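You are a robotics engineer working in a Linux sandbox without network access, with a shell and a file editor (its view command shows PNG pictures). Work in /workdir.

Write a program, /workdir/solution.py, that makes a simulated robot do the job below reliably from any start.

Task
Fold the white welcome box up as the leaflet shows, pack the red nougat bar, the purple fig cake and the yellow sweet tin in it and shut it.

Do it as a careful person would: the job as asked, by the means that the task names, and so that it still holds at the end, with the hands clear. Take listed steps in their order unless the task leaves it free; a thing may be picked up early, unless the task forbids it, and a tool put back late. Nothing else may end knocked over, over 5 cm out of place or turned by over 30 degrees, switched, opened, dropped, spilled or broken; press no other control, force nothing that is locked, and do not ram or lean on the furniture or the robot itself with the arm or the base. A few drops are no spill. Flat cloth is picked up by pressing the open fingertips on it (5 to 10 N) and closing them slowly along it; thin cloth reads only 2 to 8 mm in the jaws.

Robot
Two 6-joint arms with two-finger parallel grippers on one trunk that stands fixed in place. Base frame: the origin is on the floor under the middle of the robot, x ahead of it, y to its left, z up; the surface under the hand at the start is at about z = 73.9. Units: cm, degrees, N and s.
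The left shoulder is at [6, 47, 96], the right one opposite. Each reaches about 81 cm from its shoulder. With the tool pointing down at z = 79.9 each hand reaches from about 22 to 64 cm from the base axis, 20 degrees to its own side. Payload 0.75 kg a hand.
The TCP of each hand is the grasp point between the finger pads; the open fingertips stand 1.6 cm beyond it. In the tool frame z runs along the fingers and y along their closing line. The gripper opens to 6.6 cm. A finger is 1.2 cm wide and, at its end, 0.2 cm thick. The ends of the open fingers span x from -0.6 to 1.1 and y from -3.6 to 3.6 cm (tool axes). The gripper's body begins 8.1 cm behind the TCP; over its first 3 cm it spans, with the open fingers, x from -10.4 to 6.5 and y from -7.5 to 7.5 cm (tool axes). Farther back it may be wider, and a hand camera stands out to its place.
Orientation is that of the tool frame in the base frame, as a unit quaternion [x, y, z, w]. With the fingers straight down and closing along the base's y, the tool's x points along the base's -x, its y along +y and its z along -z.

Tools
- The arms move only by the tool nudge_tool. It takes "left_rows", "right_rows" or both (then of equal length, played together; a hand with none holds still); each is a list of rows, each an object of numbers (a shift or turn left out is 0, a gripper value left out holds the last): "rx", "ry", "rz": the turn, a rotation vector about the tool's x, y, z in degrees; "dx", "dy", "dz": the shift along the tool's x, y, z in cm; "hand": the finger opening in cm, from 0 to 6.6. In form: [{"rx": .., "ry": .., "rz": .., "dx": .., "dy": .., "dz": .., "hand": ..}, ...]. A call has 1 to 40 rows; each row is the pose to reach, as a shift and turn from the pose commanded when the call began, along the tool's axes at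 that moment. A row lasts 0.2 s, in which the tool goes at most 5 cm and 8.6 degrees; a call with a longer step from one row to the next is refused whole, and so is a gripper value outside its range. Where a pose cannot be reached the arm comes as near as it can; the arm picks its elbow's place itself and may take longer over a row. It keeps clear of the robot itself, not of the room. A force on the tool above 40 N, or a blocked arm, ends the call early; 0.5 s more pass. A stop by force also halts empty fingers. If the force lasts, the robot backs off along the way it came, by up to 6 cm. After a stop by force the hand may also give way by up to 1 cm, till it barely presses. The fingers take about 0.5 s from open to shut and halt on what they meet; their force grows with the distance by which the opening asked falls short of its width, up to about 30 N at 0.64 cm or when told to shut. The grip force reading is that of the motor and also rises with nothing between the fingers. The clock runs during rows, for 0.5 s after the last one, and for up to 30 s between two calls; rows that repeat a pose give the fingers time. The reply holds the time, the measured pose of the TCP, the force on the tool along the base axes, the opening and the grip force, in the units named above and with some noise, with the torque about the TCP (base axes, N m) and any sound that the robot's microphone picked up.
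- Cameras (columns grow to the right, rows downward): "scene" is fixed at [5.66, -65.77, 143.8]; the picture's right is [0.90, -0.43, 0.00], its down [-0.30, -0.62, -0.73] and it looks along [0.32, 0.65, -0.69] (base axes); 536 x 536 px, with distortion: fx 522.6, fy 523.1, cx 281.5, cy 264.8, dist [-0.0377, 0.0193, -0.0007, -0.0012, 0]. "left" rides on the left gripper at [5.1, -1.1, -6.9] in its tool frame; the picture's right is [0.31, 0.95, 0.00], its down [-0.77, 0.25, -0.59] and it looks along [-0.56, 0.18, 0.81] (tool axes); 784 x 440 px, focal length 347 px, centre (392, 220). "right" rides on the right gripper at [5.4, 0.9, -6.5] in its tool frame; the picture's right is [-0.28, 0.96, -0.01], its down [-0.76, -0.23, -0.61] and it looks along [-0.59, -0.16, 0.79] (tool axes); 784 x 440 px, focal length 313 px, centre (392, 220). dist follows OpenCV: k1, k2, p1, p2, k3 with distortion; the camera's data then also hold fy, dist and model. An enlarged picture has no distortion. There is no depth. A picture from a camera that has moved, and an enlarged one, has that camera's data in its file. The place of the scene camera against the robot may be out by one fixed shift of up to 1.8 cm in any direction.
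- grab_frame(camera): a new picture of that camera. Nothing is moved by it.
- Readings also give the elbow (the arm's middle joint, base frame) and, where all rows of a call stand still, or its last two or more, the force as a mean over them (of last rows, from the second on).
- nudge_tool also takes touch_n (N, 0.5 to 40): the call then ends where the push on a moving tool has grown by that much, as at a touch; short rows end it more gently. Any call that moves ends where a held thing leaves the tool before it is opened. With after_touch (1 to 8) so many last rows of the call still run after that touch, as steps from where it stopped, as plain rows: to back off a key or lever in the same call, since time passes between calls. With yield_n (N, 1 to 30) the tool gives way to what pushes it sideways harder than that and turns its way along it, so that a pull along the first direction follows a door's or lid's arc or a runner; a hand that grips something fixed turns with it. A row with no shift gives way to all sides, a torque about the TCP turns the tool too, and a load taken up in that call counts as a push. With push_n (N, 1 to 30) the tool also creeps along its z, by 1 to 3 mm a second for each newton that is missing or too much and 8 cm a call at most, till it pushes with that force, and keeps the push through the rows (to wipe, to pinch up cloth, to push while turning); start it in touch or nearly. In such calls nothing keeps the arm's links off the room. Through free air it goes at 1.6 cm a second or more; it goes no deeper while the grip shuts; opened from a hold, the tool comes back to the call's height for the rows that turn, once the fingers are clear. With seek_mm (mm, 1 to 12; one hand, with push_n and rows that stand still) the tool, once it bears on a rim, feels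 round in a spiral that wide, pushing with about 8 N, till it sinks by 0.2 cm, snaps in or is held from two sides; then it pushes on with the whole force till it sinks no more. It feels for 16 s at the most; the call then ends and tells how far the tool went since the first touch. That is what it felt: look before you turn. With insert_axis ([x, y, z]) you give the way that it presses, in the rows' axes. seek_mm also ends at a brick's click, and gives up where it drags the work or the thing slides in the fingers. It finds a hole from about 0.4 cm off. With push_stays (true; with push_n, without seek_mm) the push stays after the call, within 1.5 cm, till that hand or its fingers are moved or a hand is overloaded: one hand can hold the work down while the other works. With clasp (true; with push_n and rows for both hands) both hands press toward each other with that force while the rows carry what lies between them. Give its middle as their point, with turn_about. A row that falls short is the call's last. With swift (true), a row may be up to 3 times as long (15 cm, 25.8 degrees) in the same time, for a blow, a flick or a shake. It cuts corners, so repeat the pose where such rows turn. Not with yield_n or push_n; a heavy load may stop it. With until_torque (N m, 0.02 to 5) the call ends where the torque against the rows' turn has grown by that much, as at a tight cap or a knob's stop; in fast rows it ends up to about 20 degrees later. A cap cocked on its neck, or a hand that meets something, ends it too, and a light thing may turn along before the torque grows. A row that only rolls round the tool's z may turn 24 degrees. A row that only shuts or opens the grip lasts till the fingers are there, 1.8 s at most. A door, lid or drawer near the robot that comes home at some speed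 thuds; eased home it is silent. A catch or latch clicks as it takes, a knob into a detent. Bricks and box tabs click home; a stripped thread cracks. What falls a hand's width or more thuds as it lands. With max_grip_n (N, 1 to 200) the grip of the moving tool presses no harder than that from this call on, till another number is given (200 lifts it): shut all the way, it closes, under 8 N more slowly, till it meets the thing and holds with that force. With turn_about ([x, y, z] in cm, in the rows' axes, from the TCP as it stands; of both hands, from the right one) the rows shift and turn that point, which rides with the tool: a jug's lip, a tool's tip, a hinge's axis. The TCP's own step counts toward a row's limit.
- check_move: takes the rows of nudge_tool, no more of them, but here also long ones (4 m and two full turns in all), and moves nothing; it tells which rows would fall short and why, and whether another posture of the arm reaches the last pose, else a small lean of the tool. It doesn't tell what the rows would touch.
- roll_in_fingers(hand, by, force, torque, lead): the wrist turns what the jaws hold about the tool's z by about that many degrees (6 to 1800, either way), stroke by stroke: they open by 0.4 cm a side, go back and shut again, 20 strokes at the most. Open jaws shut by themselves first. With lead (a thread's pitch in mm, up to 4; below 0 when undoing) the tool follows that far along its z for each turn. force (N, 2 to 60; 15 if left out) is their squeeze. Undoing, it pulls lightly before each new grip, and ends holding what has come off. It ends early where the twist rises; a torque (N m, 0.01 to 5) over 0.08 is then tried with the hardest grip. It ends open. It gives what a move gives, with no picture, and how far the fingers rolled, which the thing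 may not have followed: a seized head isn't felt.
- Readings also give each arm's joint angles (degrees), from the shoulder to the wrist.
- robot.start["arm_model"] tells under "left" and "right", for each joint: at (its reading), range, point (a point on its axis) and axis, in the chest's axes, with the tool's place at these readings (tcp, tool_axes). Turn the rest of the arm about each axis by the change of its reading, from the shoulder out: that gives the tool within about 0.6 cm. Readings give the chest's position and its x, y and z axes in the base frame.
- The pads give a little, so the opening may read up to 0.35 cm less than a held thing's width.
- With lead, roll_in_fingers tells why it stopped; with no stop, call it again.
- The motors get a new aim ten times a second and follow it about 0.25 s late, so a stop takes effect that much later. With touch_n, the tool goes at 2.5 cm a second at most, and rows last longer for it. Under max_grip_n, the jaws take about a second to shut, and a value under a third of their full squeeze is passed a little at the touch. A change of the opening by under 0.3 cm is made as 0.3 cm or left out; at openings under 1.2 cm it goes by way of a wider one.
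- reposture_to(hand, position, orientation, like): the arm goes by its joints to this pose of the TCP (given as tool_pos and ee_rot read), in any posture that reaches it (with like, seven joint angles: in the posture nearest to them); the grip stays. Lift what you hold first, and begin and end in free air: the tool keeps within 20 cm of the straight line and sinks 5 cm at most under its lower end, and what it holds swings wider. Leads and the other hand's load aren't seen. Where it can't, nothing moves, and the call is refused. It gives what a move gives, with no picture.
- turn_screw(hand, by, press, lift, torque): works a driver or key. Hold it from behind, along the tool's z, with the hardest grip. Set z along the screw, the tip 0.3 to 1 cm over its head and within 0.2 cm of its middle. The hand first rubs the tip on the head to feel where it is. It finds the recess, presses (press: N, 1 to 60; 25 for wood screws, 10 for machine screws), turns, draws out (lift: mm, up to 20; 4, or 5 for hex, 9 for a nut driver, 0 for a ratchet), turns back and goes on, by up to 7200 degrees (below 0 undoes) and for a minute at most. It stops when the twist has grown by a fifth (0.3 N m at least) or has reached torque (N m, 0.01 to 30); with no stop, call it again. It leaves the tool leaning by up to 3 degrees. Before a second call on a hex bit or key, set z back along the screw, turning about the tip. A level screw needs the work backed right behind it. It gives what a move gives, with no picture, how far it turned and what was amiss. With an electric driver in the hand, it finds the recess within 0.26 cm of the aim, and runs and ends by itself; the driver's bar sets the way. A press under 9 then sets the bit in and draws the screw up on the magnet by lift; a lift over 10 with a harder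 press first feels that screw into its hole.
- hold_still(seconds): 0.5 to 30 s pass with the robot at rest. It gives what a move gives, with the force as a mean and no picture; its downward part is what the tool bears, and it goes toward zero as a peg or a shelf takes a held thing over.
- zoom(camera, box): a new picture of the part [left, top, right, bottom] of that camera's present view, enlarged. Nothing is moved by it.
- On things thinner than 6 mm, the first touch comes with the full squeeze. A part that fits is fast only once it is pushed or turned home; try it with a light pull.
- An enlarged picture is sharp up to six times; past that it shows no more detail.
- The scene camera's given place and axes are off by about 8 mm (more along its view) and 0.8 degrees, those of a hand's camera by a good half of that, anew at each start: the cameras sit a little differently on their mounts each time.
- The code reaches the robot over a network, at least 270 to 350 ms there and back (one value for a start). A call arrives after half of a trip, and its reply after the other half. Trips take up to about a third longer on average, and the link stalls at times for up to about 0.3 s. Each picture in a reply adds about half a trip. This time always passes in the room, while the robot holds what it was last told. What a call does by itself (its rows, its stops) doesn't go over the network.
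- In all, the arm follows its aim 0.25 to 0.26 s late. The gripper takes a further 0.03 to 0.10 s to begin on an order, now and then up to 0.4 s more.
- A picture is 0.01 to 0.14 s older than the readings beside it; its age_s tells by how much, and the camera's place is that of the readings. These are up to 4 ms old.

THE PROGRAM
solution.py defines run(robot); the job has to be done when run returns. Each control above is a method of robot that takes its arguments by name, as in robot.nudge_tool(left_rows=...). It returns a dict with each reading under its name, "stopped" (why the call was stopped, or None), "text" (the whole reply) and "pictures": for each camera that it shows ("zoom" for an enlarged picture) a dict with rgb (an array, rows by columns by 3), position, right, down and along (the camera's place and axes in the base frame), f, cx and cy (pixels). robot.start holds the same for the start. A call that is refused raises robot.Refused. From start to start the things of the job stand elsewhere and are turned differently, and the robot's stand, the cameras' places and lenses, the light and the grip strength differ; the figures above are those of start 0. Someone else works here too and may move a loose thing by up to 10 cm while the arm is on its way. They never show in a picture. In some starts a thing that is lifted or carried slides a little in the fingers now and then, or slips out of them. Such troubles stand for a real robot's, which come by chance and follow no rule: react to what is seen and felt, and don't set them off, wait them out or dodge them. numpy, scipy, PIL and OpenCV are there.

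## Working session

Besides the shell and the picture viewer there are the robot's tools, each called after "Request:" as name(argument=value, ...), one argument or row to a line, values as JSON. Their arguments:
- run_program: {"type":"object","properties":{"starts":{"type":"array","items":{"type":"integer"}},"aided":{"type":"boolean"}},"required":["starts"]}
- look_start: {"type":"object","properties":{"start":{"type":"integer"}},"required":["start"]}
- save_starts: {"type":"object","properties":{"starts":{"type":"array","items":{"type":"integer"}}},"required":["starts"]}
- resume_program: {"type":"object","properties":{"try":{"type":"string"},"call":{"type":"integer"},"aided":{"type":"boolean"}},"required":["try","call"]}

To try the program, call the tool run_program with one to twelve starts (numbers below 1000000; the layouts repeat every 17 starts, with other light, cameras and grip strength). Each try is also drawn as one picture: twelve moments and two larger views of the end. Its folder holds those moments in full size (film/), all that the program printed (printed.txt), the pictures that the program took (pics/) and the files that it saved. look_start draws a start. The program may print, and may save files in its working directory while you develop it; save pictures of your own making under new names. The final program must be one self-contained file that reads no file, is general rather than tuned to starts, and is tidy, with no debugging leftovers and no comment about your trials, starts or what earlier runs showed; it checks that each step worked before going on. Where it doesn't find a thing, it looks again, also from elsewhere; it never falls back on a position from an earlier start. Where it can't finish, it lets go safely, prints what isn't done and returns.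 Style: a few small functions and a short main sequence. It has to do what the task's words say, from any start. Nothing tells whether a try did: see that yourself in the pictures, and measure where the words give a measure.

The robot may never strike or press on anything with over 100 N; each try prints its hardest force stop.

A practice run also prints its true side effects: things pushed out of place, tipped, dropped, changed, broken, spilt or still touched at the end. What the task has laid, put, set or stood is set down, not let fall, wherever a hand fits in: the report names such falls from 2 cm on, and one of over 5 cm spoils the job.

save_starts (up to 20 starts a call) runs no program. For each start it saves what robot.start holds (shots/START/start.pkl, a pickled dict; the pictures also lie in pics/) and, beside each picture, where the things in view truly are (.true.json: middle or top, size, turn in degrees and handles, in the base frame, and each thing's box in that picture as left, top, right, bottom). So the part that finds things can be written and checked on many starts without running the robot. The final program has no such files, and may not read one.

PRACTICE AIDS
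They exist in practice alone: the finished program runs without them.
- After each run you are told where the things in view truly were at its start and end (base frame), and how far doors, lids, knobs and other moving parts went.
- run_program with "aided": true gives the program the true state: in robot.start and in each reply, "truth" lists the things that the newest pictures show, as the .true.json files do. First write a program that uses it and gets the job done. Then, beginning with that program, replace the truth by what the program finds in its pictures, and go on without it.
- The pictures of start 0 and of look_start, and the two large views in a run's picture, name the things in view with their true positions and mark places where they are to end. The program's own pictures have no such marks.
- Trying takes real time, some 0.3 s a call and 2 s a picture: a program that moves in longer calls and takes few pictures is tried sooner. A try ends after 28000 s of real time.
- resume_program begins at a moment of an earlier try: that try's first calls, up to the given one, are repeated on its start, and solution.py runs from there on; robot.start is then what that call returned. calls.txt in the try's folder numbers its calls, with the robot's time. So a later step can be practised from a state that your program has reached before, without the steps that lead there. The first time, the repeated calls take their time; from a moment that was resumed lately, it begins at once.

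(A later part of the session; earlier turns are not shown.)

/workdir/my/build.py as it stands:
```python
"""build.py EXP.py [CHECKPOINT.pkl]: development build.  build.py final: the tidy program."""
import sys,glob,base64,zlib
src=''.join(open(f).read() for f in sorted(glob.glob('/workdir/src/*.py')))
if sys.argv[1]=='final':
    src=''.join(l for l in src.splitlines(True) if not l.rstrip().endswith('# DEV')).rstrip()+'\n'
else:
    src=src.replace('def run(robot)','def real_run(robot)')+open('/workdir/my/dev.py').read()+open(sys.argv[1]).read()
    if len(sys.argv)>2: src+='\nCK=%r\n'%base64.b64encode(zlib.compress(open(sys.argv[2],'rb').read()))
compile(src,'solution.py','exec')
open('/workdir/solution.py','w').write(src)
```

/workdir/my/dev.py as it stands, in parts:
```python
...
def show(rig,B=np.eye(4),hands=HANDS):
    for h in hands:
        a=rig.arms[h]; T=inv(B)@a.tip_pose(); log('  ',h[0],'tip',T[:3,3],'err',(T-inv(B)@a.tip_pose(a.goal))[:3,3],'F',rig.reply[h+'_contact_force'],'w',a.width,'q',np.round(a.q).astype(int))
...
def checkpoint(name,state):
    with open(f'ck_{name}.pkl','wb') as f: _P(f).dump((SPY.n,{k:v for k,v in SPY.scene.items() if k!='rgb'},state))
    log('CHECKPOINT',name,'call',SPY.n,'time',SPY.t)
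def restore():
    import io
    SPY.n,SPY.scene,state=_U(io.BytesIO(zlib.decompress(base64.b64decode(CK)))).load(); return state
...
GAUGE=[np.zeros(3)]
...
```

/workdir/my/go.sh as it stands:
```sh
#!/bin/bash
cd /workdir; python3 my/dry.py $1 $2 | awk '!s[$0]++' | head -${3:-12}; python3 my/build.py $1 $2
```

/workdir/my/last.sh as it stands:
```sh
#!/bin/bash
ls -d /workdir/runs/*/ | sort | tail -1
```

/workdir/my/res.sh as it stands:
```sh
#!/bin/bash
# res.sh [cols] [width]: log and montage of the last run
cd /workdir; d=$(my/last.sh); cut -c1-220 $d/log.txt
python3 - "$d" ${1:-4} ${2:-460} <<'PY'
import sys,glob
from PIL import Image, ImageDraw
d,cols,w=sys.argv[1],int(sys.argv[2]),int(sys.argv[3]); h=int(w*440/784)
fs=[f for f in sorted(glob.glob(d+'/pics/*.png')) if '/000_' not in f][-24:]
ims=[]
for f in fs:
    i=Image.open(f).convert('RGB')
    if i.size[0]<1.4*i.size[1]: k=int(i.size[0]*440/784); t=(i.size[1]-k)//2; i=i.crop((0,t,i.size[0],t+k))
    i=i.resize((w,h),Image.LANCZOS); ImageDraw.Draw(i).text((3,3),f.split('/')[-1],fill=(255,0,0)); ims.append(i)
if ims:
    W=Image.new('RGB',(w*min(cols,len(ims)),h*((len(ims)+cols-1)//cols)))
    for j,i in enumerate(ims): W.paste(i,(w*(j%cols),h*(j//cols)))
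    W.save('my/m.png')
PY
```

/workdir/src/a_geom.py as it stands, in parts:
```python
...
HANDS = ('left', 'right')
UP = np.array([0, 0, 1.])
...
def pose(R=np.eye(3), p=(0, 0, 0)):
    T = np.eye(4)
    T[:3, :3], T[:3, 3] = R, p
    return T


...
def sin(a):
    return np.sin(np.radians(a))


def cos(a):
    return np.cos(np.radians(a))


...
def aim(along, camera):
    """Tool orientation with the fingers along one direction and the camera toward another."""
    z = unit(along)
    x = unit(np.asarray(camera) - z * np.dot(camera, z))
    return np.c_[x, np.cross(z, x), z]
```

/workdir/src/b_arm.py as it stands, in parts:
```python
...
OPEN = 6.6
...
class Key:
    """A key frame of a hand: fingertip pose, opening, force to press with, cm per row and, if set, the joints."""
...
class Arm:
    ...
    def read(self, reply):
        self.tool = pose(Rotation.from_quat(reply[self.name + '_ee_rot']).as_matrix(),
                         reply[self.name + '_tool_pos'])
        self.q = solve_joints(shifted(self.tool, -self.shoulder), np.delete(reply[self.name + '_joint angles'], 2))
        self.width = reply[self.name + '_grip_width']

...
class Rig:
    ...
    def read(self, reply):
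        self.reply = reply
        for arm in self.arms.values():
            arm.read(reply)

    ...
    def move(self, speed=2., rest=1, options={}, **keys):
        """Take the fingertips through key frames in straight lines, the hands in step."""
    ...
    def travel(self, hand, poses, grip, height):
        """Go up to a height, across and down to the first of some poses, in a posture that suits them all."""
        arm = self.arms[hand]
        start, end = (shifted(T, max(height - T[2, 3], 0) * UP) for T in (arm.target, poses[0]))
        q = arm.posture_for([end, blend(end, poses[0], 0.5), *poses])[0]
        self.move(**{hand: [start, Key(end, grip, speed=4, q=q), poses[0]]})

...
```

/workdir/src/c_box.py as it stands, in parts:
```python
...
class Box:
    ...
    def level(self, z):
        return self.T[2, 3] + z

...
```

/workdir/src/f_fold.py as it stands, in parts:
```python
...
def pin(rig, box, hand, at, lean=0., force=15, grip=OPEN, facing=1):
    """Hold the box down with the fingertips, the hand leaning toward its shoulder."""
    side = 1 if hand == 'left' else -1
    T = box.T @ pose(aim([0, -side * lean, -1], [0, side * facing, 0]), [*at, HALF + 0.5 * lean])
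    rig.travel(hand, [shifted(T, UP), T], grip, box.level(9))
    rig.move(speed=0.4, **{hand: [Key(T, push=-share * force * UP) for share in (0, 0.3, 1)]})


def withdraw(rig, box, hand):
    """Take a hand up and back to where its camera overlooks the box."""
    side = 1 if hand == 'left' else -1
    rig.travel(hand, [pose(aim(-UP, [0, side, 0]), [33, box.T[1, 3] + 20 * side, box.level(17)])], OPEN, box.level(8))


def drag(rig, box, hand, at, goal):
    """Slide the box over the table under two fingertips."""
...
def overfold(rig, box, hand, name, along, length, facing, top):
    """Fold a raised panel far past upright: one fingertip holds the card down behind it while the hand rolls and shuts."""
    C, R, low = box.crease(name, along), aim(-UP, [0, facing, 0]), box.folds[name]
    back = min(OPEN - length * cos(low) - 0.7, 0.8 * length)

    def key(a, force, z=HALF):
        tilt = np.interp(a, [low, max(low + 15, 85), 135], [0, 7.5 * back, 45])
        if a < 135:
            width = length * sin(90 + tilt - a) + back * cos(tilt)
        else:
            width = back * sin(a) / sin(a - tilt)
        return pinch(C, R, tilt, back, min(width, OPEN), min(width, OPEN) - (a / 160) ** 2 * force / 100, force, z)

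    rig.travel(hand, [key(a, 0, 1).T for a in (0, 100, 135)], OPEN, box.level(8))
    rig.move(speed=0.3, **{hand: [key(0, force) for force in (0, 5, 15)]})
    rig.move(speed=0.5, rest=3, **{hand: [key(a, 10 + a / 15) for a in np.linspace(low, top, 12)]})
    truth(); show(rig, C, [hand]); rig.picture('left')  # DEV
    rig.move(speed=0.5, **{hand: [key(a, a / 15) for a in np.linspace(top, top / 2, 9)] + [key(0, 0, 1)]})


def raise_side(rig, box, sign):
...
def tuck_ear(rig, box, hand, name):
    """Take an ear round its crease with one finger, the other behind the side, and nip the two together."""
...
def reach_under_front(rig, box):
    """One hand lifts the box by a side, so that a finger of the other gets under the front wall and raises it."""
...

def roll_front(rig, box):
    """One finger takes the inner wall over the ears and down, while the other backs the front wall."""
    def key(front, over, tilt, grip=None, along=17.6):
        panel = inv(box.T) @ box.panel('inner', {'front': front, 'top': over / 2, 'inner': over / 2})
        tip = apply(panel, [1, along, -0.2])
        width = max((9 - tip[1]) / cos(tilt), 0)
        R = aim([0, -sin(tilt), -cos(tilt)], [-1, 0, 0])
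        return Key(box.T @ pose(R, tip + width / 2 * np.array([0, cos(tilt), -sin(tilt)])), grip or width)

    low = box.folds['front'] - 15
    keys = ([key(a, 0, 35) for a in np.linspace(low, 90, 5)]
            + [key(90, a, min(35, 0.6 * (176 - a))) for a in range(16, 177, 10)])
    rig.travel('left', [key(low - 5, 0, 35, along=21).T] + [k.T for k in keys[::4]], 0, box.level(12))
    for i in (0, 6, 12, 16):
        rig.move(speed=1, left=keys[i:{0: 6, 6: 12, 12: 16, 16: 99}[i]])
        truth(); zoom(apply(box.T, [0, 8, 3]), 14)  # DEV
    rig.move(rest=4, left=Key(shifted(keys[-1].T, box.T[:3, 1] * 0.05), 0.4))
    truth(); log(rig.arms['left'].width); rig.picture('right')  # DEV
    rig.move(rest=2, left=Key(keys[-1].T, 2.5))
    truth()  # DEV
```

```bash
cd /workdir && cat > my/e2.py <<'E'
def main(robot):
    rig,sv,box=restore(); GAUGE[0]=np.array([-.54,0,0])
    def go(x,y):
        drag(rig,box,'right',(0,-5),pose(p=[x,y,box.T[2,3]])); withdraw(rig,box,'right'); sense(rig,box)
    go(35,-15)
    checkpoint('a',(rig,sv,box))
    for top in (135,160,160):
        overfold(rig,box,'right','side+',5.5,5.15,-1,top)
        sense(rig,box,{'side+':top*.53})
E
my/go.sh my/e2.py runs/045_start11/ck_prised+.pkl 30
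```

```text
-- a 12s
overfold>travel r 14 leaf=1.1 
overfold r 6 leaf=0.8 
overfold r 20 table=1.6 leaf=1.1 body=1.5floor 
overfold r 19 table=1.6 leaf=1.1 body=1.5floor 
overfold>travel r 10 leaf=1.7 
overfold r 6 body=2.6side+ 
overfold r 23 table=1.8 body=1.8floor 
overfold r 19 table=1.8 body=1.8floor 
overfold r 6 body=2.4side+ 
overfold r 26 table=1.8 body=1.8floor 
overfold r 24 table=1.8 body=1.8floor 
time [59.900000000000006]
```

Request:
resume_program(
  try="045_start11",
  call=104,
  aided=true,
)

```text
start 11: the program ran to its end; ended at 282 s after 34 calls; force stops 0; side effects: none; picture: runs/047_start11/film.png
truly, at the start (base frame, cm): white welcome box middle [31.9, -5.5, 73.8], turned -180.0 degrees; red nougat bar middle [23.4, 24.8, 74.6], turned -79.0 degrees; white welcome box inside top [31.9, -5.7, 74.0], turned -180.0 degrees; purple fig cake middle [32.1, 43.4, 74.7], turned -91.0 degrees; yellow sweet tin middle [33.0, 29.5, 74.7], turned 93.0 degrees; white welcome box left side middle [42.6, -5.5, 73.8], turned to -0.0 degrees (shut 90.0, open 0.0); white welcome box front wall middle [31.9, 5.7, 73.8], turned to -0.0 degrees (shut 90.0, open 0.0); white welcome box left front ear middle [42.6, 5.7, 73.8], turned to -0.0 degrees (shut 90.0, open 0.0); white welcome box wall top middle [31.9, 8.6, 73.8], turned to -0.0 degrees (shut 90.0, open 0.0); white welcome box back wall middle [31.9, -16.8, 73.8], turned to -0.0 degrees (shut 90.0, open 0.0); white welcome box right side middle [21.2, -5.5, 73.8], turned to -0.0 degrees (shut 90.0, open 0.0); white welcome box left back ear middle [42.6, -16.7, 73.8], turned to 0.0 degrees (shut 90.0, open 0.0); white welcome box inner wall middle [31.9, 11.4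, 73.8], turned to -0.0 degrees (shut 90.0, open 0.0); white welcome box right front ear middle [21.2, 5.7, 73.8], turned to -0.0 degrees (shut 90.0, open 0.0); tennis ball middle [55.2, 31.5, 77.4], turned 118.0 degrees; white welcome box right back ear middle [21.2, -16.7, 73.8], turned to 0.0 degrees (shut 90.0, open 0.0)
truly, at the end (base frame, cm): white welcome box middle [31.5, -14.8, 73.9], turned -178.0 degrees; red nougat bar middle [23.4, 24.8, 74.6], turned -79.0 degrees; white welcome box inside top [31.5, -15.0, 74.0], turned -178.0 degrees; purple fig cake middle [32.1, 43.4, 74.7], turned -91.0 degrees; yellow sweet tin middle [33.0, 29.5, 74.7], turned 93.0 degrees; white welcome box left front ear middle [39.6, -3.3, 76.4], turned to -1.0 degrees (shut 90.0, open 0.0); white welcome box left side middle [40.0, -14.5, 76.4], turned to 82.4 degrees (shut 90.0, open 0.0); white welcome box front wall middle [31.1, -3.6, 73.9], turned to 0.1 degrees (shut 90.0, open 0.0); white welcome box wall top middle [31.0, -0.7, 73.9], turned to 0.6 degrees (shut 90.0, open 0.0); white welcome box inner wall middle [30.9, 2.1, 73.9], turned to 0.3 degrees (shut 90.0, open 0.0); white welcome box left back ear middle [40.5, -25.7, 76.4], turned to -2.7 degrees (shut 90.0, open 0.0); white welcome box back wall middle [31.9, -26.0, 73.8], turned to -0.0 degrees (shut 90.0, open 0.0); white welcome box right front ear middle [20.4, -4.0, 73.9], turned to 1.0 degrees (shut 90.0, open 0.0); white welcome box right side middle [20.8, -15.2, 73.9], turned to 0.0 degrees (shut 90.0, open 0.0); white welcome box right back ear middle [21.2, -26.4, 73.9], turned to 0.8 degrees (shut 90.0, open 0.0); white welcome box left lid wing middle [42.0, -36.7, 73.9], turned to 0.2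 degrees (shut 90.0, open 0.0)
truly, parts that move: white welcome box left side turns from 90 (shut) to 0 (open) degrees: -0 at the start, -0 to 143.2 on the way, 82.4 at the end; white welcome box front wall turns from 90 (shut) to 0 (open) degrees: -0 at the start, -0 to 0.9 on the way, 0.1 at the end; white welcome box left front ear turns from 90 (shut) to 0 (open) degrees: -0 at the start, -13 to 0.1 on the way, -1 at the end; white welcome box wall top turns from 90 (shut) to 0 (open) degrees: -0 at the start, -0 to 0.7 on the way, 0.6 at the end; white welcome box back wall turns from 90 (shut) to 0 (open) degrees: -0 at the start, -0 to -0 on the way, -0 at the end; white welcome box right side turns from 90 (shut) to 0 (open) degrees: -0 at the start, -0 to -0 on the way, 0 at the end; white welcome box left back ear turns from 90 (shut) to 0 (open) degrees: 0 at the start, -14.1 to 23.4 on the way, -2.7 at the end; white welcome box inner wall turns from 90 (shut) to 0 (open) degrees: -0 at the start, -0 to 0.3 on the way, 0.3 at the end
```

```bash
cd /workdir && my/res.sh
```

```text
   TRUTH #112 228s [35.1, -14.5, 73.8] 0.0 0 side+=31 backE+=23 backE-=1
CHECKPOINT a call 112 time 227.6
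   TRUTH #115 240s [34.2, -14.6, 73.8] -2.0 0 side+=122 backE+=2 frontE-=1
   r tip [-0.73 -0.42  0.47] err [ 0.38 -0.42 -0.15] F [0.6, -1.3, 20.7] w 0.83 q [ 62  44  99 -75  38  33]
   TRUTH #120 245s [33.4, -14.5, 73.8] 0.0 0 side+=66 backE+=12 frontE-=1
   !! 123 stopped in row 20 (right hand): the held thing left the tool; the commanded pose is now the measured one
   TRUTH #125 258s [32.9, -14.7, 73.8] 1.0 0 side+=139 frontE+=-6 backE+=-6 frontE-=1
   r tip [-2.42 -0.26  0.77] err [ 0.85 -0.26  0.01] F [6.1, -0.2, 18.5] w 1.3 q [ 66  41 104 -77  39  38]
   TRUTH #130 263s [32.2, -14.7, 73.9] 2.0 0 side+=79 backE+=3 frontE-=1
   TRUTH #133 276s [32.3, -14.7, 73.8] 1.0 0 side+=142 frontE+=-11 backE+=-12 frontE-=1
   r tip [-2.54 -0.17  1.08] err [ 1.03 -0.17  0.27] F [8.1, 4.4, 20.6] w 1.57 q [ 68  40 106 -78  39  40]
   TRUTH #138 281s [31.5, -14.8, 73.9] 2.0 0 side+=82 frontE+=-1 backE+=-3 frontE-=1
   TRUTH #138 281s [31.5, -14.8, 73.9] 2.0 0 side+=82 frontE+=-1 backE+=-3 frontE-=1
```

```bash
cd /workdir && sed -i 's/back = min(OPEN - length \* cos(low) - 0.7, 0.8 \* length)/back = min(OPEN - length * cos(low) - 0.6, length)/; s/7.5 \* back, 45/7 * back, 45/' src/f_fold.py && cat > my/e2.py <<'E'
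def main(robot):
    rig,sv,box=restore(); GAUGE[0]=np.array([-.54,0,0])
    for top in (135,155,160,165):
        overfold(rig,box,'right','side+',5.5,5.15,-1,top)
        sense(rig,box,{'side+':top*.53})
        if box.folds['side+']>88: break
    checkpoint('b',(rig,sv,box))
E
my/go.sh my/e2.py runs/047_start11/ck_a.pkl 0
```

```text
(no output)
```

Request:
resume_program(
  try="047_start11",
  call=112,
  aided=true,
)

```text
start 11: the program ran to its end; ended at 299 s after 33 calls; force stops 0; side effects: none; picture: runs/048_start11/film.png
truly, at the start (base frame, cm): white welcome box middle [31.9, -5.5, 73.8], turned -180.0 degrees; red nougat bar middle [23.4, 24.8, 74.6], turned -79.0 degrees; white welcome box inside top [31.9, -5.7, 74.0], turned -180.0 degrees; purple fig cake middle [32.1, 43.4, 74.7], turned -91.0 degrees; yellow sweet tin middle [33.0, 29.5, 74.7], turned 93.0 degrees; white welcome box left side middle [42.6, -5.5, 73.8], turned to -0.0 degrees (shut 90.0, open 0.0); white welcome box front wall middle [31.9, 5.7, 73.8], turned to -0.0 degrees (shut 90.0, open 0.0); white welcome box left front ear middle [42.6, 5.7, 73.8], turned to -0.0 degrees (shut 90.0, open 0.0); white welcome box wall top middle [31.9, 8.6, 73.8], turned to -0.0 degrees (shut 90.0, open 0.0); white welcome box back wall middle [31.9, -16.8, 73.8], turned to -0.0 degrees (shut 90.0, open 0.0); white welcome box right side middle [21.2, -5.5, 73.8], turned to -0.0 degrees (shut 90.0, open 0.0); white welcome box left back ear middle [42.6, -16.7, 73.8], turned to 0.0 degrees (shut 90.0, open 0.0); white welcome box inner wall middle [31.9, 11.4, 73.8], turned to -0.0 degrees (shut 90.0, open 0.0); white welcome box right front ear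 middle [21.2, 5.7, 73.8], turned to -0.0 degrees (shut 90.0, open 0.0); tennis ball middle [55.2, 31.5, 77.4], turned 118.0 degrees; white welcome box right back ear middle [21.2, -16.7, 73.8], turned to 0.0 degrees (shut 90.0, open 0.0)
truly, at the end (base frame, cm): white welcome box middle [30.3, -14.9, 73.9], turned -177.0 degrees; red nougat bar middle [23.4, 24.8, 74.6], turned -79.0 degrees; white welcome box inside top [30.3, -15.1, 74.0], turned -177.0 degrees; purple fig cake middle [32.1, 43.4, 74.7], turned -91.0 degrees; yellow sweet tin middle [33.0, 29.5, 74.7], turned 93.0 degrees; white welcome box left front ear middle [38.3, -3.2, 76.4], turned to -3.8 degrees (shut 90.0, open 0.0); white welcome box left side middle [38.8, -14.4, 76.4], turned to 82.8 degrees (shut 90.0, open 0.0); white welcome box front wall middle [29.7, -3.7, 73.9], turned to 0.3 degrees (shut 90.0, open 0.0); white welcome box wall top middle [29.5, -0.8, 73.9], turned to 0.5 degrees (shut 90.0, open 0.0); white welcome box inner wall middle [29.3, 2.0, 73.9], turned to 0.3 degrees (shut 90.0, open 0.0); white welcome box left back ear middle [39.5, -25.6, 76.4], turned to -3.1 degrees (shut 90.0, open 0.0); white welcome box back wall middle [30.9, -26.1, 73.8], turned to -0.0 degrees (shut 90.0, open 0.0); white welcome box right front ear middle [19.0, -4.3, 73.9], turned to 1.0 degrees (shut 90.0, open 0.0); white welcome box right side middle [19.6, -15.5, 73.9], turned to 0.0 degrees (shut 90.0, open 0.0); white welcome box right back ear middle [20.2, -26.7, 73.9], turned to 0.8 degrees (shut 90.0, open 0.0); white welcome box left lid wing middle [41.2, -36.6, 73.9], turned to 0.2 degrees (shut 90.0, open 0.0)
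truly, parts that move: white welcome box left side turns from 90 (shut) to 0 (open) degrees: -0 at the start, -0 to 143.5 on the way, 82.8 at the end; white welcome box front wall turns from 90 (shut) to 0 (open) degrees: -0 at the start, -0 to 2.1 on the way, 0.3 at the end; white welcome box left front ear turns from 90 (shut) to 0 (open) degrees: -0 at the start, -12.8 to 0.1 on the way, -3.8 at the end; white welcome box wall top turns from 90 (shut) to 0 (open) degrees: -0 at the start, -0 to 0.5 on the way, 0.5 at the end; white welcome box back wall turns from 90 (shut) to 0 (open) degrees: -0 at the start, -9.2 to -0 on the way, -0 at the end; white welcome box right side turns from 90 (shut) to 0 (open) degrees: -0 at the start, -0 to -0 on the way, 0 at the end; white welcome box left back ear turns from 90 (shut) to 0 (open) degrees: 0 at the start, -13.8 to 23.4 on the way, -3.1 at the end; white welcome box inner wall turns from 90 (shut) to 0 (open) degrees: -0 at the start, -0 to 0.3 on the way, 0.3 at the end
```

```bash
cd /workdir && my/res.sh
```

```text
   TRUTH #115 240s [34.1, -14.7, 74.2] -1.0 2 front=2 back=-9 side+=114 frontE+=-1 backE+=23 frontE-=2
   r tip [-0.61 -0.43  0.8 ] err [ 0.58 -0.43  0.15] F [0.6, -1.8, 25.3] w 1.36 q [ 62  43  99 -75  37  31]
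   TRUTH #120 245s [33.2, -14.5, 73.9] 0.0 0 side+=62 frontE+=-1 backE+=21 frontE-=1
   TRUTH #123 256s [32.7, -14.6, 73.8] 1.0 0 side+=136 frontE+=-4 backE+=-3 frontE-=1
   r tip [-2.28 -0.16  0.74] err [ 0.71 -0.16 -0.08] F [6.8, 4.6, 17.1] w 1.38 q [ 66  42 103 -76  39  38]
   TRUTH #128 262s [32.0, -14.6, 73.9] 1.0 0 side+=74 backE+=7 frontE-=1
   TRUTH #131 274s [31.7, -14.7, 73.8] 2.0 0 side+=142 frontE+=-9 backE+=-10 frontE-=1
   r tip [-3.04 -0.1   1.09] err [ 0.94 -0.1   0.22] F [5.7, 2.2, 21.9] w 1.74 q [ 69  40 106 -77  39  41]
   TRUTH #136 279s [31.1, -14.7, 73.9] 2.0 0 side+=81 frontE+=-1 backE+=-3 frontE-=1
   !! out of reach right ["row 22 (row 22: the arm would meet the robot's body; short by 0.5 cm and 0.0 degrees)"]
   TRUTH #140 292s [30.9, -14.8, 73.8] 2.0 0 side+=137 frontE+=-8 backE+=-9 frontE-=1
   r tip [-2.93 -0.1   1.83] err [ 0.36 -0.01  0.43] F [-0.4, -1.9, -2.8] w 1.34 q [ 70  38 108 -78  39  42]
   TRUTH #145 298s [30.3, -14.9, 73.9] 3.0 0 side+=83 frontE+=-4 backE+=-3 frontE-=1
CHECKPOINT b call 145 time 297.8
   TRUTH #145 298s [30.3, -14.9, 73.9] 3.0 0 side+=83 frontE+=-4 backE+=-3 frontE-=1
```

```bash
cd /workdir && sed -i 's/back = min(OPEN - length \* cos(low) - 0.6, length)/back = min(OPEN - length * cos(low) - 0.6, 0.8 * length)/' src/f_fold.py
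cat > my/e7.py <<'E'
def main(robot):
    rig,sv,box=restore(); GAUGE[0]=np.array([-.54,0,0])
    def go(x,y):
        drag(rig,box,'right',(0,-5),pose(p=[x,y,box.T[2,3]])); withdraw(rig,box,'right'); sense(rig,box)
    for top in (135,150):
        overfold(rig,box,'right','side+',4.5,5.15,-1,top)
        sense(rig,box,{'side+':top*.5})
    go(37.5,-14)
    raise_side(rig,box,-1)
    go(36.5,-16)
    for top in (135,150):
        overfold(rig,box,'right','side-',4.5,5.15,1,top)
        sense(rig,box,{'side-':top*.5})
    go(37,-4)
    checkpoint('sides',(rig,sv,box))
    pin(rig,box,'right',(0,-17),.2)
    for s in '+-': tuck_ear(rig,box,'left','front ear'+s); box.folds['front ear'+s]=88
    withdraw(rig,box,'right')
    pin(rig,box,'left',(0,13),.3)
    for s in '+-': tuck_ear(rig,box,'right','back ear'+s); box.folds['back ear'+s]=88
    for h in HANDS: withdraw(rig,box,h)
    sense(rig,box)
    checkpoint('ears',(rig,sv,box))
    reach_under_front(rig,box)
    for h in HANDS: withdraw(rig,box,h)
    sense(rig,box,{'front':35})
    checkpoint('under',(rig,sv,box))
E
my/go.sh my/e7.py runs/047_start11/ck_a.pkl 40 | grep -v 'table=[12].[0-9] body=[12].[0-9][a-z]* $'
```

```text
overfold>travel r 14 leaf=1.6 fing=0.5side+ 
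overfold r 6 leaf=1.3 
overfold r 20 table=1.6 leaf=1.6 body=1.6floor 
overfold r 19 table=1.6 leaf=1.6 body=1.6floor 
overfold>travel r 10 leaf=2.2 fing=0.5side+ 
overfold r 6 body=2.7side+ 
raise_side>prise>travel r 22 plat=2.6 
raise_side>prise r 7 plat=2.4 
raise_side>prise r 16 table=2.0 plat=2.7 body=2.0back 
raise_side>prise r 15 table=2.0 plat=2.6 body=2.0back 
raise_side>prise>travel r 9 plat=2.6 
raise_side>prise r 16 table=2.0 plat=2.7 body=2.0floor 
raise_side>prise r 15 table=2.0 plat=2.7 body=2.0floor 
go>drag>pin>travel r 12 plat=2.7 
overfold>travel r 13 plat=2.7 fing=0.5side- 
overfold r 6 plat=2.7 
overfold r 21 table=1.7 plat=3.0 body=1.7floor 
overfold r 19 table=1.7 plat=2.7 body=1.7floor 
overfold>travel r 10 plat=2.7 fing=0.5side- 
overfold r 6 body=2.7side- 
overfold r 22 table=2.0 body=0.7side+ 
overfold r 19 table=2.0 body=0.7side+ 
-- sides 142s
tuck_ear>travel l 34 leaf=-1.9 
tuck_ear l 26 leaf=-0.9 
tuck_ear l 15 leaf=0.7 
tuck_ear>travel l 29 plat=1.6 leaf=2.7 
tuck_ear l 26 plat=2.6 
tuck_ear>travel r 20 leaf=-1.9 
tuck_ear r 26 leaf=-0.9 
tuck_ear r 15 leaf=0.7 
tuck_ear>travel r 29 plat=1.6 leaf=2.7 
tuck_ear r 26 plat=2.6 
-- ears 228s
reach_under_front>travel l 22 table=1.6 
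reach_under_front>travel r 12 body=2.5back ear- 
```

Request:
resume_program(
  try="047_start11",
  call=112,
  aided=true,
)

```text
start 11: the program ran to its end; ended at 526 s after 131 calls; force stops 0; side effects: none; picture: runs/049_start11/film.png
truly, at the start (base frame, cm): white welcome box middle [31.9, -5.5, 73.8], turned -180.0 degrees; red nougat bar middle [23.4, 24.8, 74.6], turned -79.0 degrees; white welcome box inside top [31.9, -5.7, 74.0], turned -180.0 degrees; purple fig cake middle [32.1, 43.4, 74.7], turned -91.0 degrees; yellow sweet tin middle [33.0, 29.5, 74.7], turned 93.0 degrees; white welcome box left side middle [42.6, -5.5, 73.8], turned to -0.0 degrees (shut 90.0, open 0.0); white welcome box front wall middle [31.9, 5.7, 73.8], turned to -0.0 degrees (shut 90.0, open 0.0); white welcome box left front ear middle [42.6, 5.7, 73.8], turned to -0.0 degrees (shut 90.0, open 0.0); white welcome box wall top middle [31.9, 8.6, 73.8], turned to -0.0 degrees (shut 90.0, open 0.0); white welcome box back wall middle [31.9, -16.8, 73.8], turned to -0.0 degrees (shut 90.0, open 0.0); white welcome box right side middle [21.2, -5.5, 73.8], turned to -0.0 degrees (shut 90.0, open 0.0); white welcome box left back ear middle [42.6, -16.7, 73.8], turned to 0.0 degrees (shut 90.0, open 0.0); white welcome box inner wall middle [31.9, 11.4, 73.8], turned to -0.0 degrees (shut 90.0, open 0.0); white welcome box right front ear middle [21.2, 5.7, 73.8], turned to -0.0 degrees (shut 90.0, open 0.0); tennis ball middle [55.2, 31.5, 77.4], turned 118.0 degrees; white welcome box right back ear middle [21.2, -16.7, 73.8], turned to 0.0 degrees (shut 90.0, open 0.0)
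truly, at the end (base frame, cm): white welcome box middle [37.4, -4.5, 73.9], turned 178.0 degrees; red nougat bar middle [23.4, 24.8, 74.6], turned -79.0 degrees; white welcome box inside top [37.4, -4.6, 74.0], turned 178.0 degrees; purple fig cake middle [32.1, 43.4, 74.7], turned -91.0 degrees; yellow sweet tin middle [33.5, 26.6, 74.7], turned 94.0 degrees; white welcome box inner wall middle [38.0, 10.9, 78.7], turned to 1.4 degrees (shut 90.0, open 0.0); white welcome box wall top middle [37.9, 8.6, 77.0], turned to 1.4 degrees (shut 90.0, open 0.0); white welcome box lid middle [36.5, -26.4, 73.9], turned to -0.0 degrees (shut 90.0, open 0.0); white welcome box right front ear middle [31.9, 4.1, 77.0], turned to 88.6 degrees (shut 90.0, open 0.0); white welcome box right back ear middle [31.2, -12.5, 76.9], turned to 91.2 degrees (shut 90.0, open 0.0); white welcome box front wall middle [37.8, 6.3, 75.3], turned to 35.0 degrees (shut 90.0, open 0.0); white welcome box right lid wing middle [26.8, -26.3, 73.9], turned to 1.0 degrees (shut 90.0, open 0.0); white welcome box back wall middle [36.9, -15.7, 73.9], turned to 0.0 degrees (shut 90.0, open 0.0); white welcome box left back ear middle [43.0, -13.0, 77.0], turned to 90.4 degrees (shut 90.0, open 0.0); white welcome box left front ear middle [43.6, 3.7, 77.0], turned to 88.8 degrees (shut 90.0, open 0.0); white welcome box lid flap middle [36.1, -36.6, 73.9], turned to 0.0 degrees (shut 90.0, open 0.0)
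truly, parts that move: white welcome box left side turns from 90 (shut) to 0 (open) degrees: -0 at the start, -0 to 136.6 on the way, 76.3 at the end; white welcome box front wall turns from 90 (shut) to 0 (open) degrees: -0 at the start, -0.1 to 72.5 on the way, 35 at the end; white welcome box left front ear turns from 90 (shut) to 0 (open) degrees: -0 at the start, -3.8 to 155.3 on the way, 88.8 at the end; white welcome box wall top turns from 90 (shut) to 0 (open) degrees: -0 at the start, -0 to 11.2 on the way, 1.4 at the end; white welcome box back wall turns from 90 (shut) to 0 (open) degrees: -0 at the start, -9.4 to 0.4 on the way, 0 at the end; white welcome box right side turns from 90 (shut) to 0 (open) degrees: -0 at the start, -0.1 to 136.9 on the way, 78.1 at the end; white welcome box left back ear turns from 90 (shut) to 0 (open) degrees: 0 at the start, -3.4 to 164.8 on the way, 90.4 at the end; white welcome box inner wall turns from 90 (shut) to 0 (open) degrees: -0 at the start, -0 to 10.2 on the way, 1.4 at the end
```

```bash
cd /workdir && my/res.sh
```

```text
   TRUTH #115 240s [34.1, -14.7, 74.2] -1.0 2 front=2 back=-9 side+=115 frontE+=-1 backE+=23 frontE-=2
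   r tip [-0.68 -0.42  0.84] err [ 0.51 -0.42  0.18] F [-0.3, -3.5, 26.7] w 1.31 q [ 61  42 102 -77  37  33]
   TRUTH #120 245s [33.3, -14.4, 73.9] -1.0 0 side+=63 frontE+=-1 backE+=13 frontE-=1
   !! 123 stopped in row 21 (right hand): the held thing left the tool; the commanded pose is now the measured one
   TRUTH #124 258s [33.2, -14.4, 73.8] -1.0 0 side+=136 frontE+=-3 backE+=-2 frontE-=1
   r tip [-2.25 -0.11  0.88] err [ 0.75 -0.11 -0.05] F [5.8, 0.6, 18.2] w 1.79 q [ 65  41 105 -77  39  39]
   TRUTH #129 263s [32.4, -14.4, 73.9] -1.0 0 side+=76 backE+=5 frontE-=1
   TRUTH #137 277s [37.7, -13.7, 73.9] -1.0 0 side+=76 backE+=5
back ear- roll [-0.55  0.4   3.08  4.84] 5.74 6.0 {'back ear-': 55, 'back ear+': 5, 'side+': 76}
back ear- off [-0.35  2.05  6.1   2.07] 6.45 0.1 {'back ear-': 25, 'back ear+': 5, 'side+': 76}
   TRUTH #145 295s [37.7, -13.8, 73.9] -2.0 0 side+=76 backE+=5 backE-=25
side- roll [-0.87  0.35  2.36  4.3 ] 5.1 6.3 {'back ear-': 37, 'side-': 57, 'back ear+': 5, 'side+': 76}
side- off [-0.69  2.    5.9   2.02] 6.59 0.0 {'back ear-': 25, 'side-': 26, 'back ear+': 5, 'side+': 75}
   TRUTH #153 313s [38.0, -14.1, 73.9] -3.0 0 side+=75 backE+=5 wing+=1 side-=26 backE-=25 wing-=1
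side- roll [-0.88  0.42  1.66  3.48] 3.97 3.7 {'back ear-': 25, 'side-': 92, 'back ear+': 5, 'side+': 75}
side- off [-0.37  1.91  6.22  1.92] 6.59 0.1 {'back ear-': 25, 'side-': 45, 'back ear+': 6, 'side+': 75}
   TRUTH #160 327s [38.6, -14.1, 73.9] -3.0 0 side+=75 backE+=6 side-=45 backE-=25 wing-=1
   TRUTH #168 340s [36.9, -15.9, 73.9] -1.0 0 side+=75 backE+=6 wing+=1 side-=45 backE-=25 wing-=1
   TRUTH #171 352s [37.4, -15.7, 73.8] -2.0 0 side+=75 backE+=6 side-=126 frontE-=-1 wing-=1
   r tip [-1.65 -0.52  0.78] err [ 0.12 -0.52 -0.07] F [-9.5, -9.2, 24.6] w 1.39 q [ 43  56  69  28  86 -56]
   TRUTH #176 357s [37.9, -16.1, 73.8] -2.0 0 side+=75 backE+=6 side-=68 frontE-=-1 backE-=11 wing-=1
   !! 179 stopped in row 20 (right hand): the held thing left the tool; the commanded pose is now the measured one
   TRUTH #181 371s [38.7, -15.8, 73.8] -3.0 0 side+=75 backE+=6 side-=137 frontE-=-4 backE-=-4
   r tip [-2.97 -0.58  0.89] err [ 0.35 -0.58 -0.11] F [-6.0, -6.0, 23.0] w 1.76 q [ 41  60  62  28  90 -55]
   TRUTH #186 376s [39.1, -16.3, 73.9] -4.0 0 side+=75 backE+=6 side-=78 frontE-=-1 backE-=4 wing-=1
   TRUTH #194 392s [37.7, -4.4, 73.9] -3.0 0 side+=75 backE+=6 wing+=1 side-=77 backE-=4 wing-=1
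CHECKPOINT sides call 194 time 391.5
   TRUTH #226 490s [37.6, -4.3, 73.9] -2.0 0 frontE+=89 backE+=90 frontE-=88 backE-=91 wing-=1
CHECKPOINT ears call 226 time 490.3
   TRUTH #230 504s [37.2, -4.5, 76.1] -2.0 13 side+=76 frontE+=89 backE+=90 side-=77 frontE-=88 backE-=91 wing-=1
   TRUTH #232 508s [37.2, -4.5, 73.8] -2.0 0 front=16 top=11 inner=10 side+=76 frontE+=89 backE+=90 side-=90 frontE-=88 backE-=91 wing-=1
   TRUTH #234 511s [37.3, -4.5, 73.8] -2.0 0 front=72 top=7 inner=6 side+=76 frontE+=89 backE+=90 side-=90 frontE-=89 backE-=91 wing-=1
   TRUTH #243 525s [37.4, -4.5, 73.9] -2.0 0 front=35 top=1 inner=1 frontE+=89 backE+=90 frontE-=89 backE-=91 wing-=1
CHECKPOINT under call 243 time 524.9
   TRUTH #243 525s [37.4, -4.5, 73.9] -2.0 0 front=35 top=1 inner=1 frontE+=89 backE+=90 frontE-=89 backE-=91 wing-=1
```

```bash
cd /workdir && python3 - <<'E'
s=open('src/f_fold.py').read()
a=s.index('def roll_front(')
s=s[:a]+'''def hold_sides(rig, box):
    """Lay the right fingers across the back ears and press them down, which sets both sides upright."""
    def key(z, grip, force=0):
        return Key(box.T @ pose(aim([0, cos(42), -sin(42)], UP), [0, -4, z - 1]), grip, -force * UP)

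    rig.travel('right', [key(6.3, OPEN).T], OPEN, box.level(9))
    rig.move(speed=0.3, right=[key(5.2, OPEN), key(4.7, 6.4, 1), key(4.3, 5.6, 2), key(4, 4.6, 4), key(4, 4.2, 9)])


'''+s[a:]
open('src/f_fold.py','w').write(s)
E
cat > my/e2.py <<'E'
def main(robot):
    rig,sv,box=restore(); GAUGE[0]=np.array([-.54,0,0])
    hold_sides(rig,box); show(rig,box.T,['right'])
    sense(rig,box)
    checkpoint('held',(rig,sv,box))
    roll_front(rig,box)
    for h in HANDS: withdraw(rig,box,h)
    sense(rig,box)
    checkpoint('front',(rig,sv,box))
E
my/go.sh my/e2.py runs/049_start11/ck_under.pkl 40
```

```text
hold_sides r 11 table=1.9 body=1.9lid 
-- held 11s
roll_front l 7 body=2.0inner 
roll_front l 5 body=0.0inner 
roll_front l 13 body=0.2inner 
0.3999999999999999
withdraw>travel r 35 plat=2.9 fing=0.5back ear+ 
-- front 44s
time [43.9]
```

Request:
resume_program(
  try="049_start11",
  call=243,
  aided=true,
)

```text
start 11: the program ran to its end; ended at 582 s after 28 calls; force stops 0; side effects: none; picture: runs/050_start11/film.png
truly, at the start (base frame, cm): white welcome box middle [31.9, -5.5, 73.8], turned -180.0 degrees; red nougat bar middle [23.4, 24.8, 74.6], turned -79.0 degrees; white welcome box inside top [31.9, -5.7, 74.0], turned -180.0 degrees; purple fig cake middle [32.1, 43.4, 74.7], turned -91.0 degrees; yellow sweet tin middle [33.0, 29.5, 74.7], turned 93.0 degrees; white welcome box left side middle [42.6, -5.5, 73.8], turned to -0.0 degrees (shut 90.0, open 0.0); white welcome box front wall middle [31.9, 5.7, 73.8], turned to -0.0 degrees (shut 90.0, open 0.0); white welcome box left front ear middle [42.6, 5.7, 73.8], turned to -0.0 degrees (shut 90.0, open 0.0); white welcome box wall top middle [31.9, 8.6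, 73.8], turned to -0.0 degrees (shut 90.0, open 0.0); white welcome box back wall middle [31.9, -16.8, 73.8], turned to -0.0 degrees (shut 90.0, open 0.0); white welcome box right side middle [21.2, -5.5, 73.8], turned to -0.0 degrees (shut 90.0, open 0.0); white welcome box left back ear middle [42.6, -16.7, 73.8], turned to 0.0 degrees (shut 90.0, open 0.0); white welcome box inner wall middle [31.9, 11.4, 73.8], turned to -0.0 degrees (shut 90.0, open 0.0); white welcome box right front ear middle [21.2, 5.7, 73.8], turned to -0.0 degrees (shut 90.0, open 0.0); tennis ball middle [55.2, 31.5, 77.4], turned 118.0 degrees; white welcome box right back ear middle [21.2, -16.7, 73.8], turned to 0.0 degrees (shut 90.0, open 0.0)
truly, at the end (base frame, cm): white welcome box middle [34.2, -6.4, 73.8], turned 173.0 degrees; red nougat bar middle [23.4, 24.8, 74.6], turned -79.0 degrees; white welcome box inside top [34.2, -6.5, 74.0], turned 173.0 degrees; purple fig cake middle [32.1, 43.4, 74.7], turned -91.0 degrees; yellow sweet tin middle [33.5, 26.5, 74.7], turned 94.0 degrees; white welcome box inner wall middle [35.9, 6.2, 80.2], turned to 1.4 degrees (shut 90.0, open 0.0); white welcome box wall top middle [35.9, 6.2, 77.3], turned to 51.9 degrees (shut 90.0, open 0.0); white welcome box left back ear middle [39.4, -16.4, 77.1], turned to 70.8 degrees (shut 90.0, open 0.0); white welcome box lid middle [31.4, -28.1, 74.1], turned to -0.9 degrees (shut 90.0, open 0.0); white welcome box right back ear middle [27.3, -13.8, 76.9], turned to 90.3 degrees (shut 90.0, open 0.0); white welcome box back wall middle [32.8, -17.5, 73.9], turned to 1.6 degrees (shut 90.0, open 0.0); white welcome box right front ear middle [29.5, 2.8, 77.0], turned to 87.9 degrees (shut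 90.0, open 0.0); white welcome box front wall middle [35.6, 4.3, 75.4], turned to 37.5 degrees (shut 90.0, open 0.0); white welcome box left lid wing middle [41.0, -29.7, 74.1], turned to 1.3 degrees (shut 90.0, open 0.0); white welcome box left front ear middle [41.5, 1.2, 77.2], turned to 88.3 degrees (shut 90.0, open 0.0); white welcome box right lid wing middle [21.8, -27.2, 74.1], turned to 1.0 degrees (shut 90.0, open 0.0)
truly, parts that move: white welcome box left side turns from 90 (shut) to 0 (open) degrees: -0 at the start, -0 to 136.6 on the way, 70.7 at the end; white welcome box front wall turns from 90 (shut) to 0 (open) degrees: -0 at the start, -0.1 to 90.6 on the way, 37.5 at the end; white welcome box left front ear turns from 90 (shut) to 0 (open) degrees: -0 at the start, -3.8 to 155.3 on the way, 88.3 at the end; white welcome box wall top turns from 90 (shut) to 0 (open) degrees: -0 at the start, -0 to 96.7 on the way, 51.9 at the end; white welcome box back wall turns from 90 (shut) to 0 (open) degrees: -0 at the start, -9.4 to 2 on the way, 1.6 at the end; white welcome box right side turns from 90 (shut) to 0 (open) degrees: -0 at the start, -0.1 to 136.9 on the way, 77.7 at the end; white welcome box left back ear turns from 90 (shut) to 0 (open) degrees: 0 at the start, -3.4 to 164.8 on the way, 70.8 at the end; white welcome box inner wall turns from 90 (shut) to 0 (open) degrees: -0 at the start, -0 to 9.3 on the way, 1.4 at the end
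```

```bash
cd /workdir && my/res.sh
```

```text
   r tip [ 0.08 -3.3   3.93] err [0.08 0.7  0.93] F [-7.3, -2.6, 20.3] w 4.34 q [  38   35  115  -82  -38 -141]
   TRUTH #250 539s [37.4, -4.4, 73.8] -2.0 0 front=35 top=1 inner=1 side+=84 frontE+=89 backE+=97 side-=87 frontE-=89 backE-=97
CHECKPOINT held call 250 time 538.7
   TRUTH #253 551s [37.4, -4.5, 73.9] -2.0 0 front=90 top=6 inner=4 side+=84 frontE+=90 backE+=98 side-=87 frontE-=90 backE-=98
   TRUTH #255 554s [37.6, -7.0, 73.8] -4.0 0 front=90 top=8 inner=3 side+=90 frontE+=90 backE+=118 side-=92 frontE-=90 backE-=116
   TRUTH #257 557s [37.8, -7.8, 73.8] -6.0 0 front=91 top=7 inner=1 side+=90 frontE+=92 backE+=90 side-=92 frontE-=90 backE-=118
   TRUTH #259 561s [37.9, -8.0, 73.8] -6.0 0 front=68 top=45 inner=2 side+=77 frontE+=89 backE+=90 side-=92 frontE-=90 backE-=118
   TRUTH #261 564s [37.5, -9.4, 73.8] -4.0 0 front=22 top=92 inner=2 side+=77 frontE+=89 backE+=90 side-=92 frontE-=89 backE-=122
0.34
   TRUTH #263 565s [37.2, -10.8, 73.9] -4.0 0 front=18 top=97 inner=2 side+=77 frontE+=89 backE+=90 side-=78 frontE-=88 backE-=91
   TRUTH #271 581s [34.2, -6.4, 73.8] -7.0 0 front=38 top=52 inner=1 back=2 frontE+=88 backE+=71 wing+=1 frontE-=88 backE-=90 wing-=1
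CHECKPOINT front call 271 time 580.8
   TRUTH #271 581s [34.2, -6.4, 73.8] -7.0 0 front=38 top=52 inner=1 back=2 frontE+=88 backE+=71 wing+=1 frontE-=88 backE-=90 wing-=1
```

View /workdir/my/m.png

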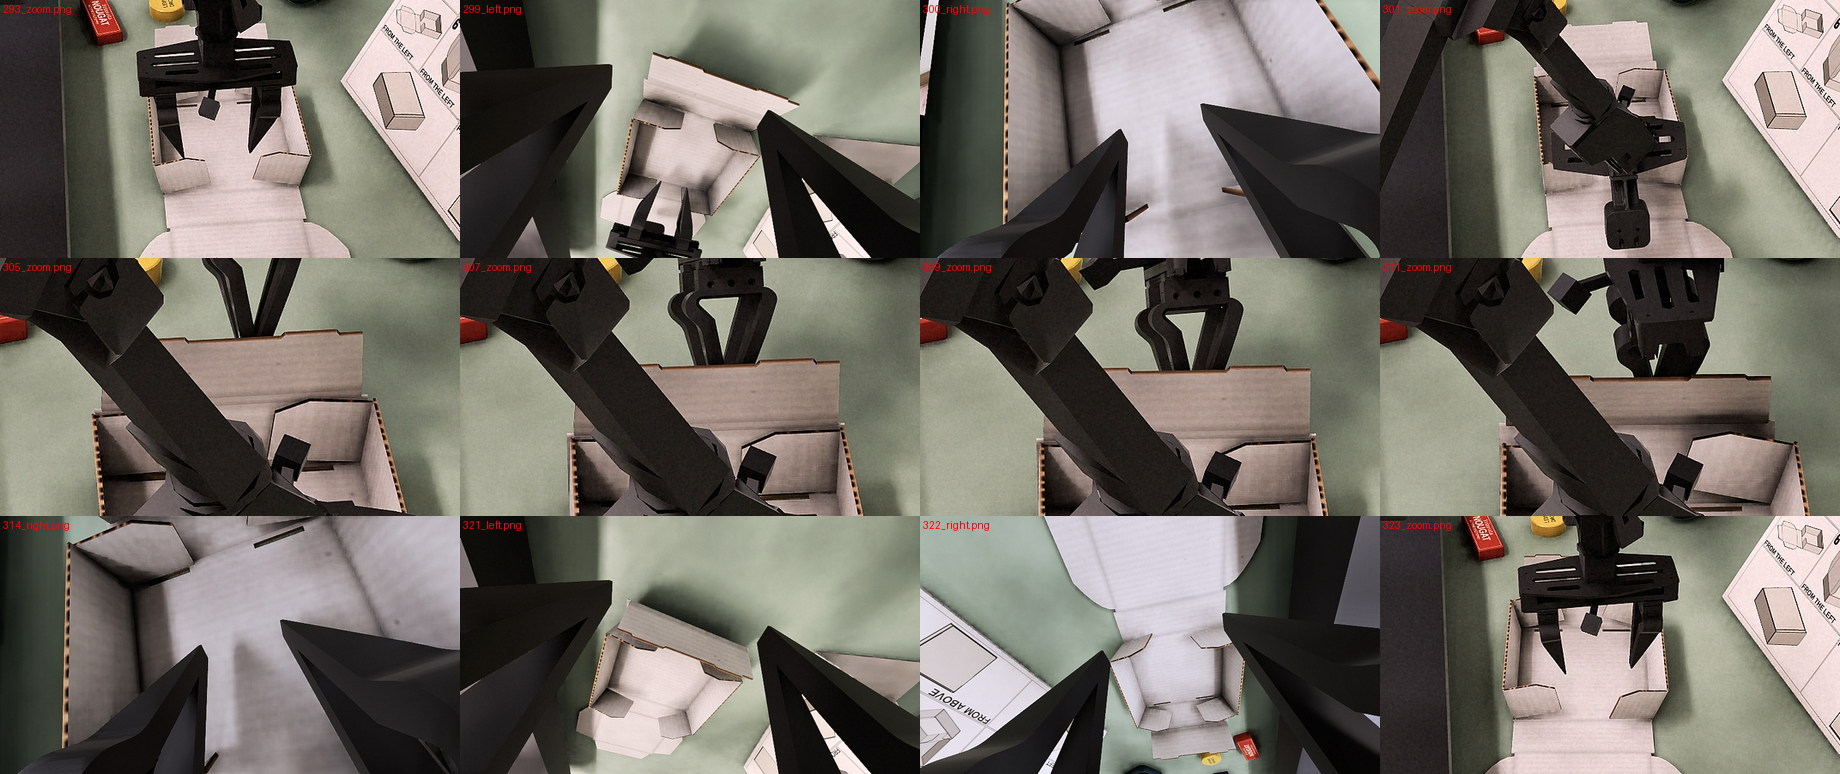

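```bash
cd /workdir && cut -c1-200 runs/042_start11/log.txt | tail -14
```

```text
   TRUTH #213 489s [37.6, -2.6, 73.9] -2.0 0 front=23 top=10 inner=8 side+=78 frontE+=95 backE+=95 side-=90 frontE-=93 backE-=96 wing-=1
   TRUTH #215 492s [37.6, -2.6, 73.9] -2.0 0 front=73 top=7 inner=6 side+=78 frontE+=95 backE+=95 side-=90 frontE-=93 backE-=96 wing-=1
   TRUTH #224 506s [37.6, -2.6, 73.9] -2.0 0 front=35 top=1 inner=1 frontE+=95 backE+=95 frontE-=93 backE-=96 wing-=1
CHECKPOINT under call 224 time 505.7
   TRUTH #231 529s [37.6, -2.6, 73.8] -2.0 0 front=91 top=6 inner=4 side+=78 frontE+=95 backE+=95 side-=77 frontE-=94 backE-=96
   TRUTH #233 532s [37.6, -2.6, 73.8] -2.0 0 front=96 top=40 inner=13 side+=76 frontE+=120 backE+=95 side-=76 frontE-=121 backE-=96
   TRUTH #235 534s [37.6, -2.7, 73.8] -3.0 0 front=96 top=49 inner=22 side+=77 frontE+=121 backE+=95 side-=76 frontE-=124 backE-=96
   TRUTH #237 538s [37.7, -2.8, 73.8] -3.0 0 front=96 top=46 inner=34 side+=78 frontE+=125 backE+=95 side-=78 frontE-=127 backE-=96
   TRUTH #239 541s [37.7, -2.8, 73.8] -3.0 0 front=96 top=51 inner=30 side+=79 frontE+=128 backE+=95 side-=79 frontE-=129 backE-=96
0.51
   TRUTH #241 542s [37.7, -2.9, 73.8] -3.0 0 front=96 top=53 inner=28 side+=80 frontE+=130 backE+=95 side-=79 frontE-=133 backE-=96
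   TRUTH #249 557s [37.5, -3.2, 73.9] -3.0 0 front=55 top=27 inner=24 frontE+=95 backE+=95 wing+=1 frontE-=93 backE-=96 wing-=1
CHECKPOINT front call 249 time 557.2
   TRUTH #249 557s [37.5, -3.2, 73.9] -3.0 0 front=55 top=27 inner=24 frontE+=95 backE+=95 wing+=1 frontE-=93 backE-=96 wing-=1
```

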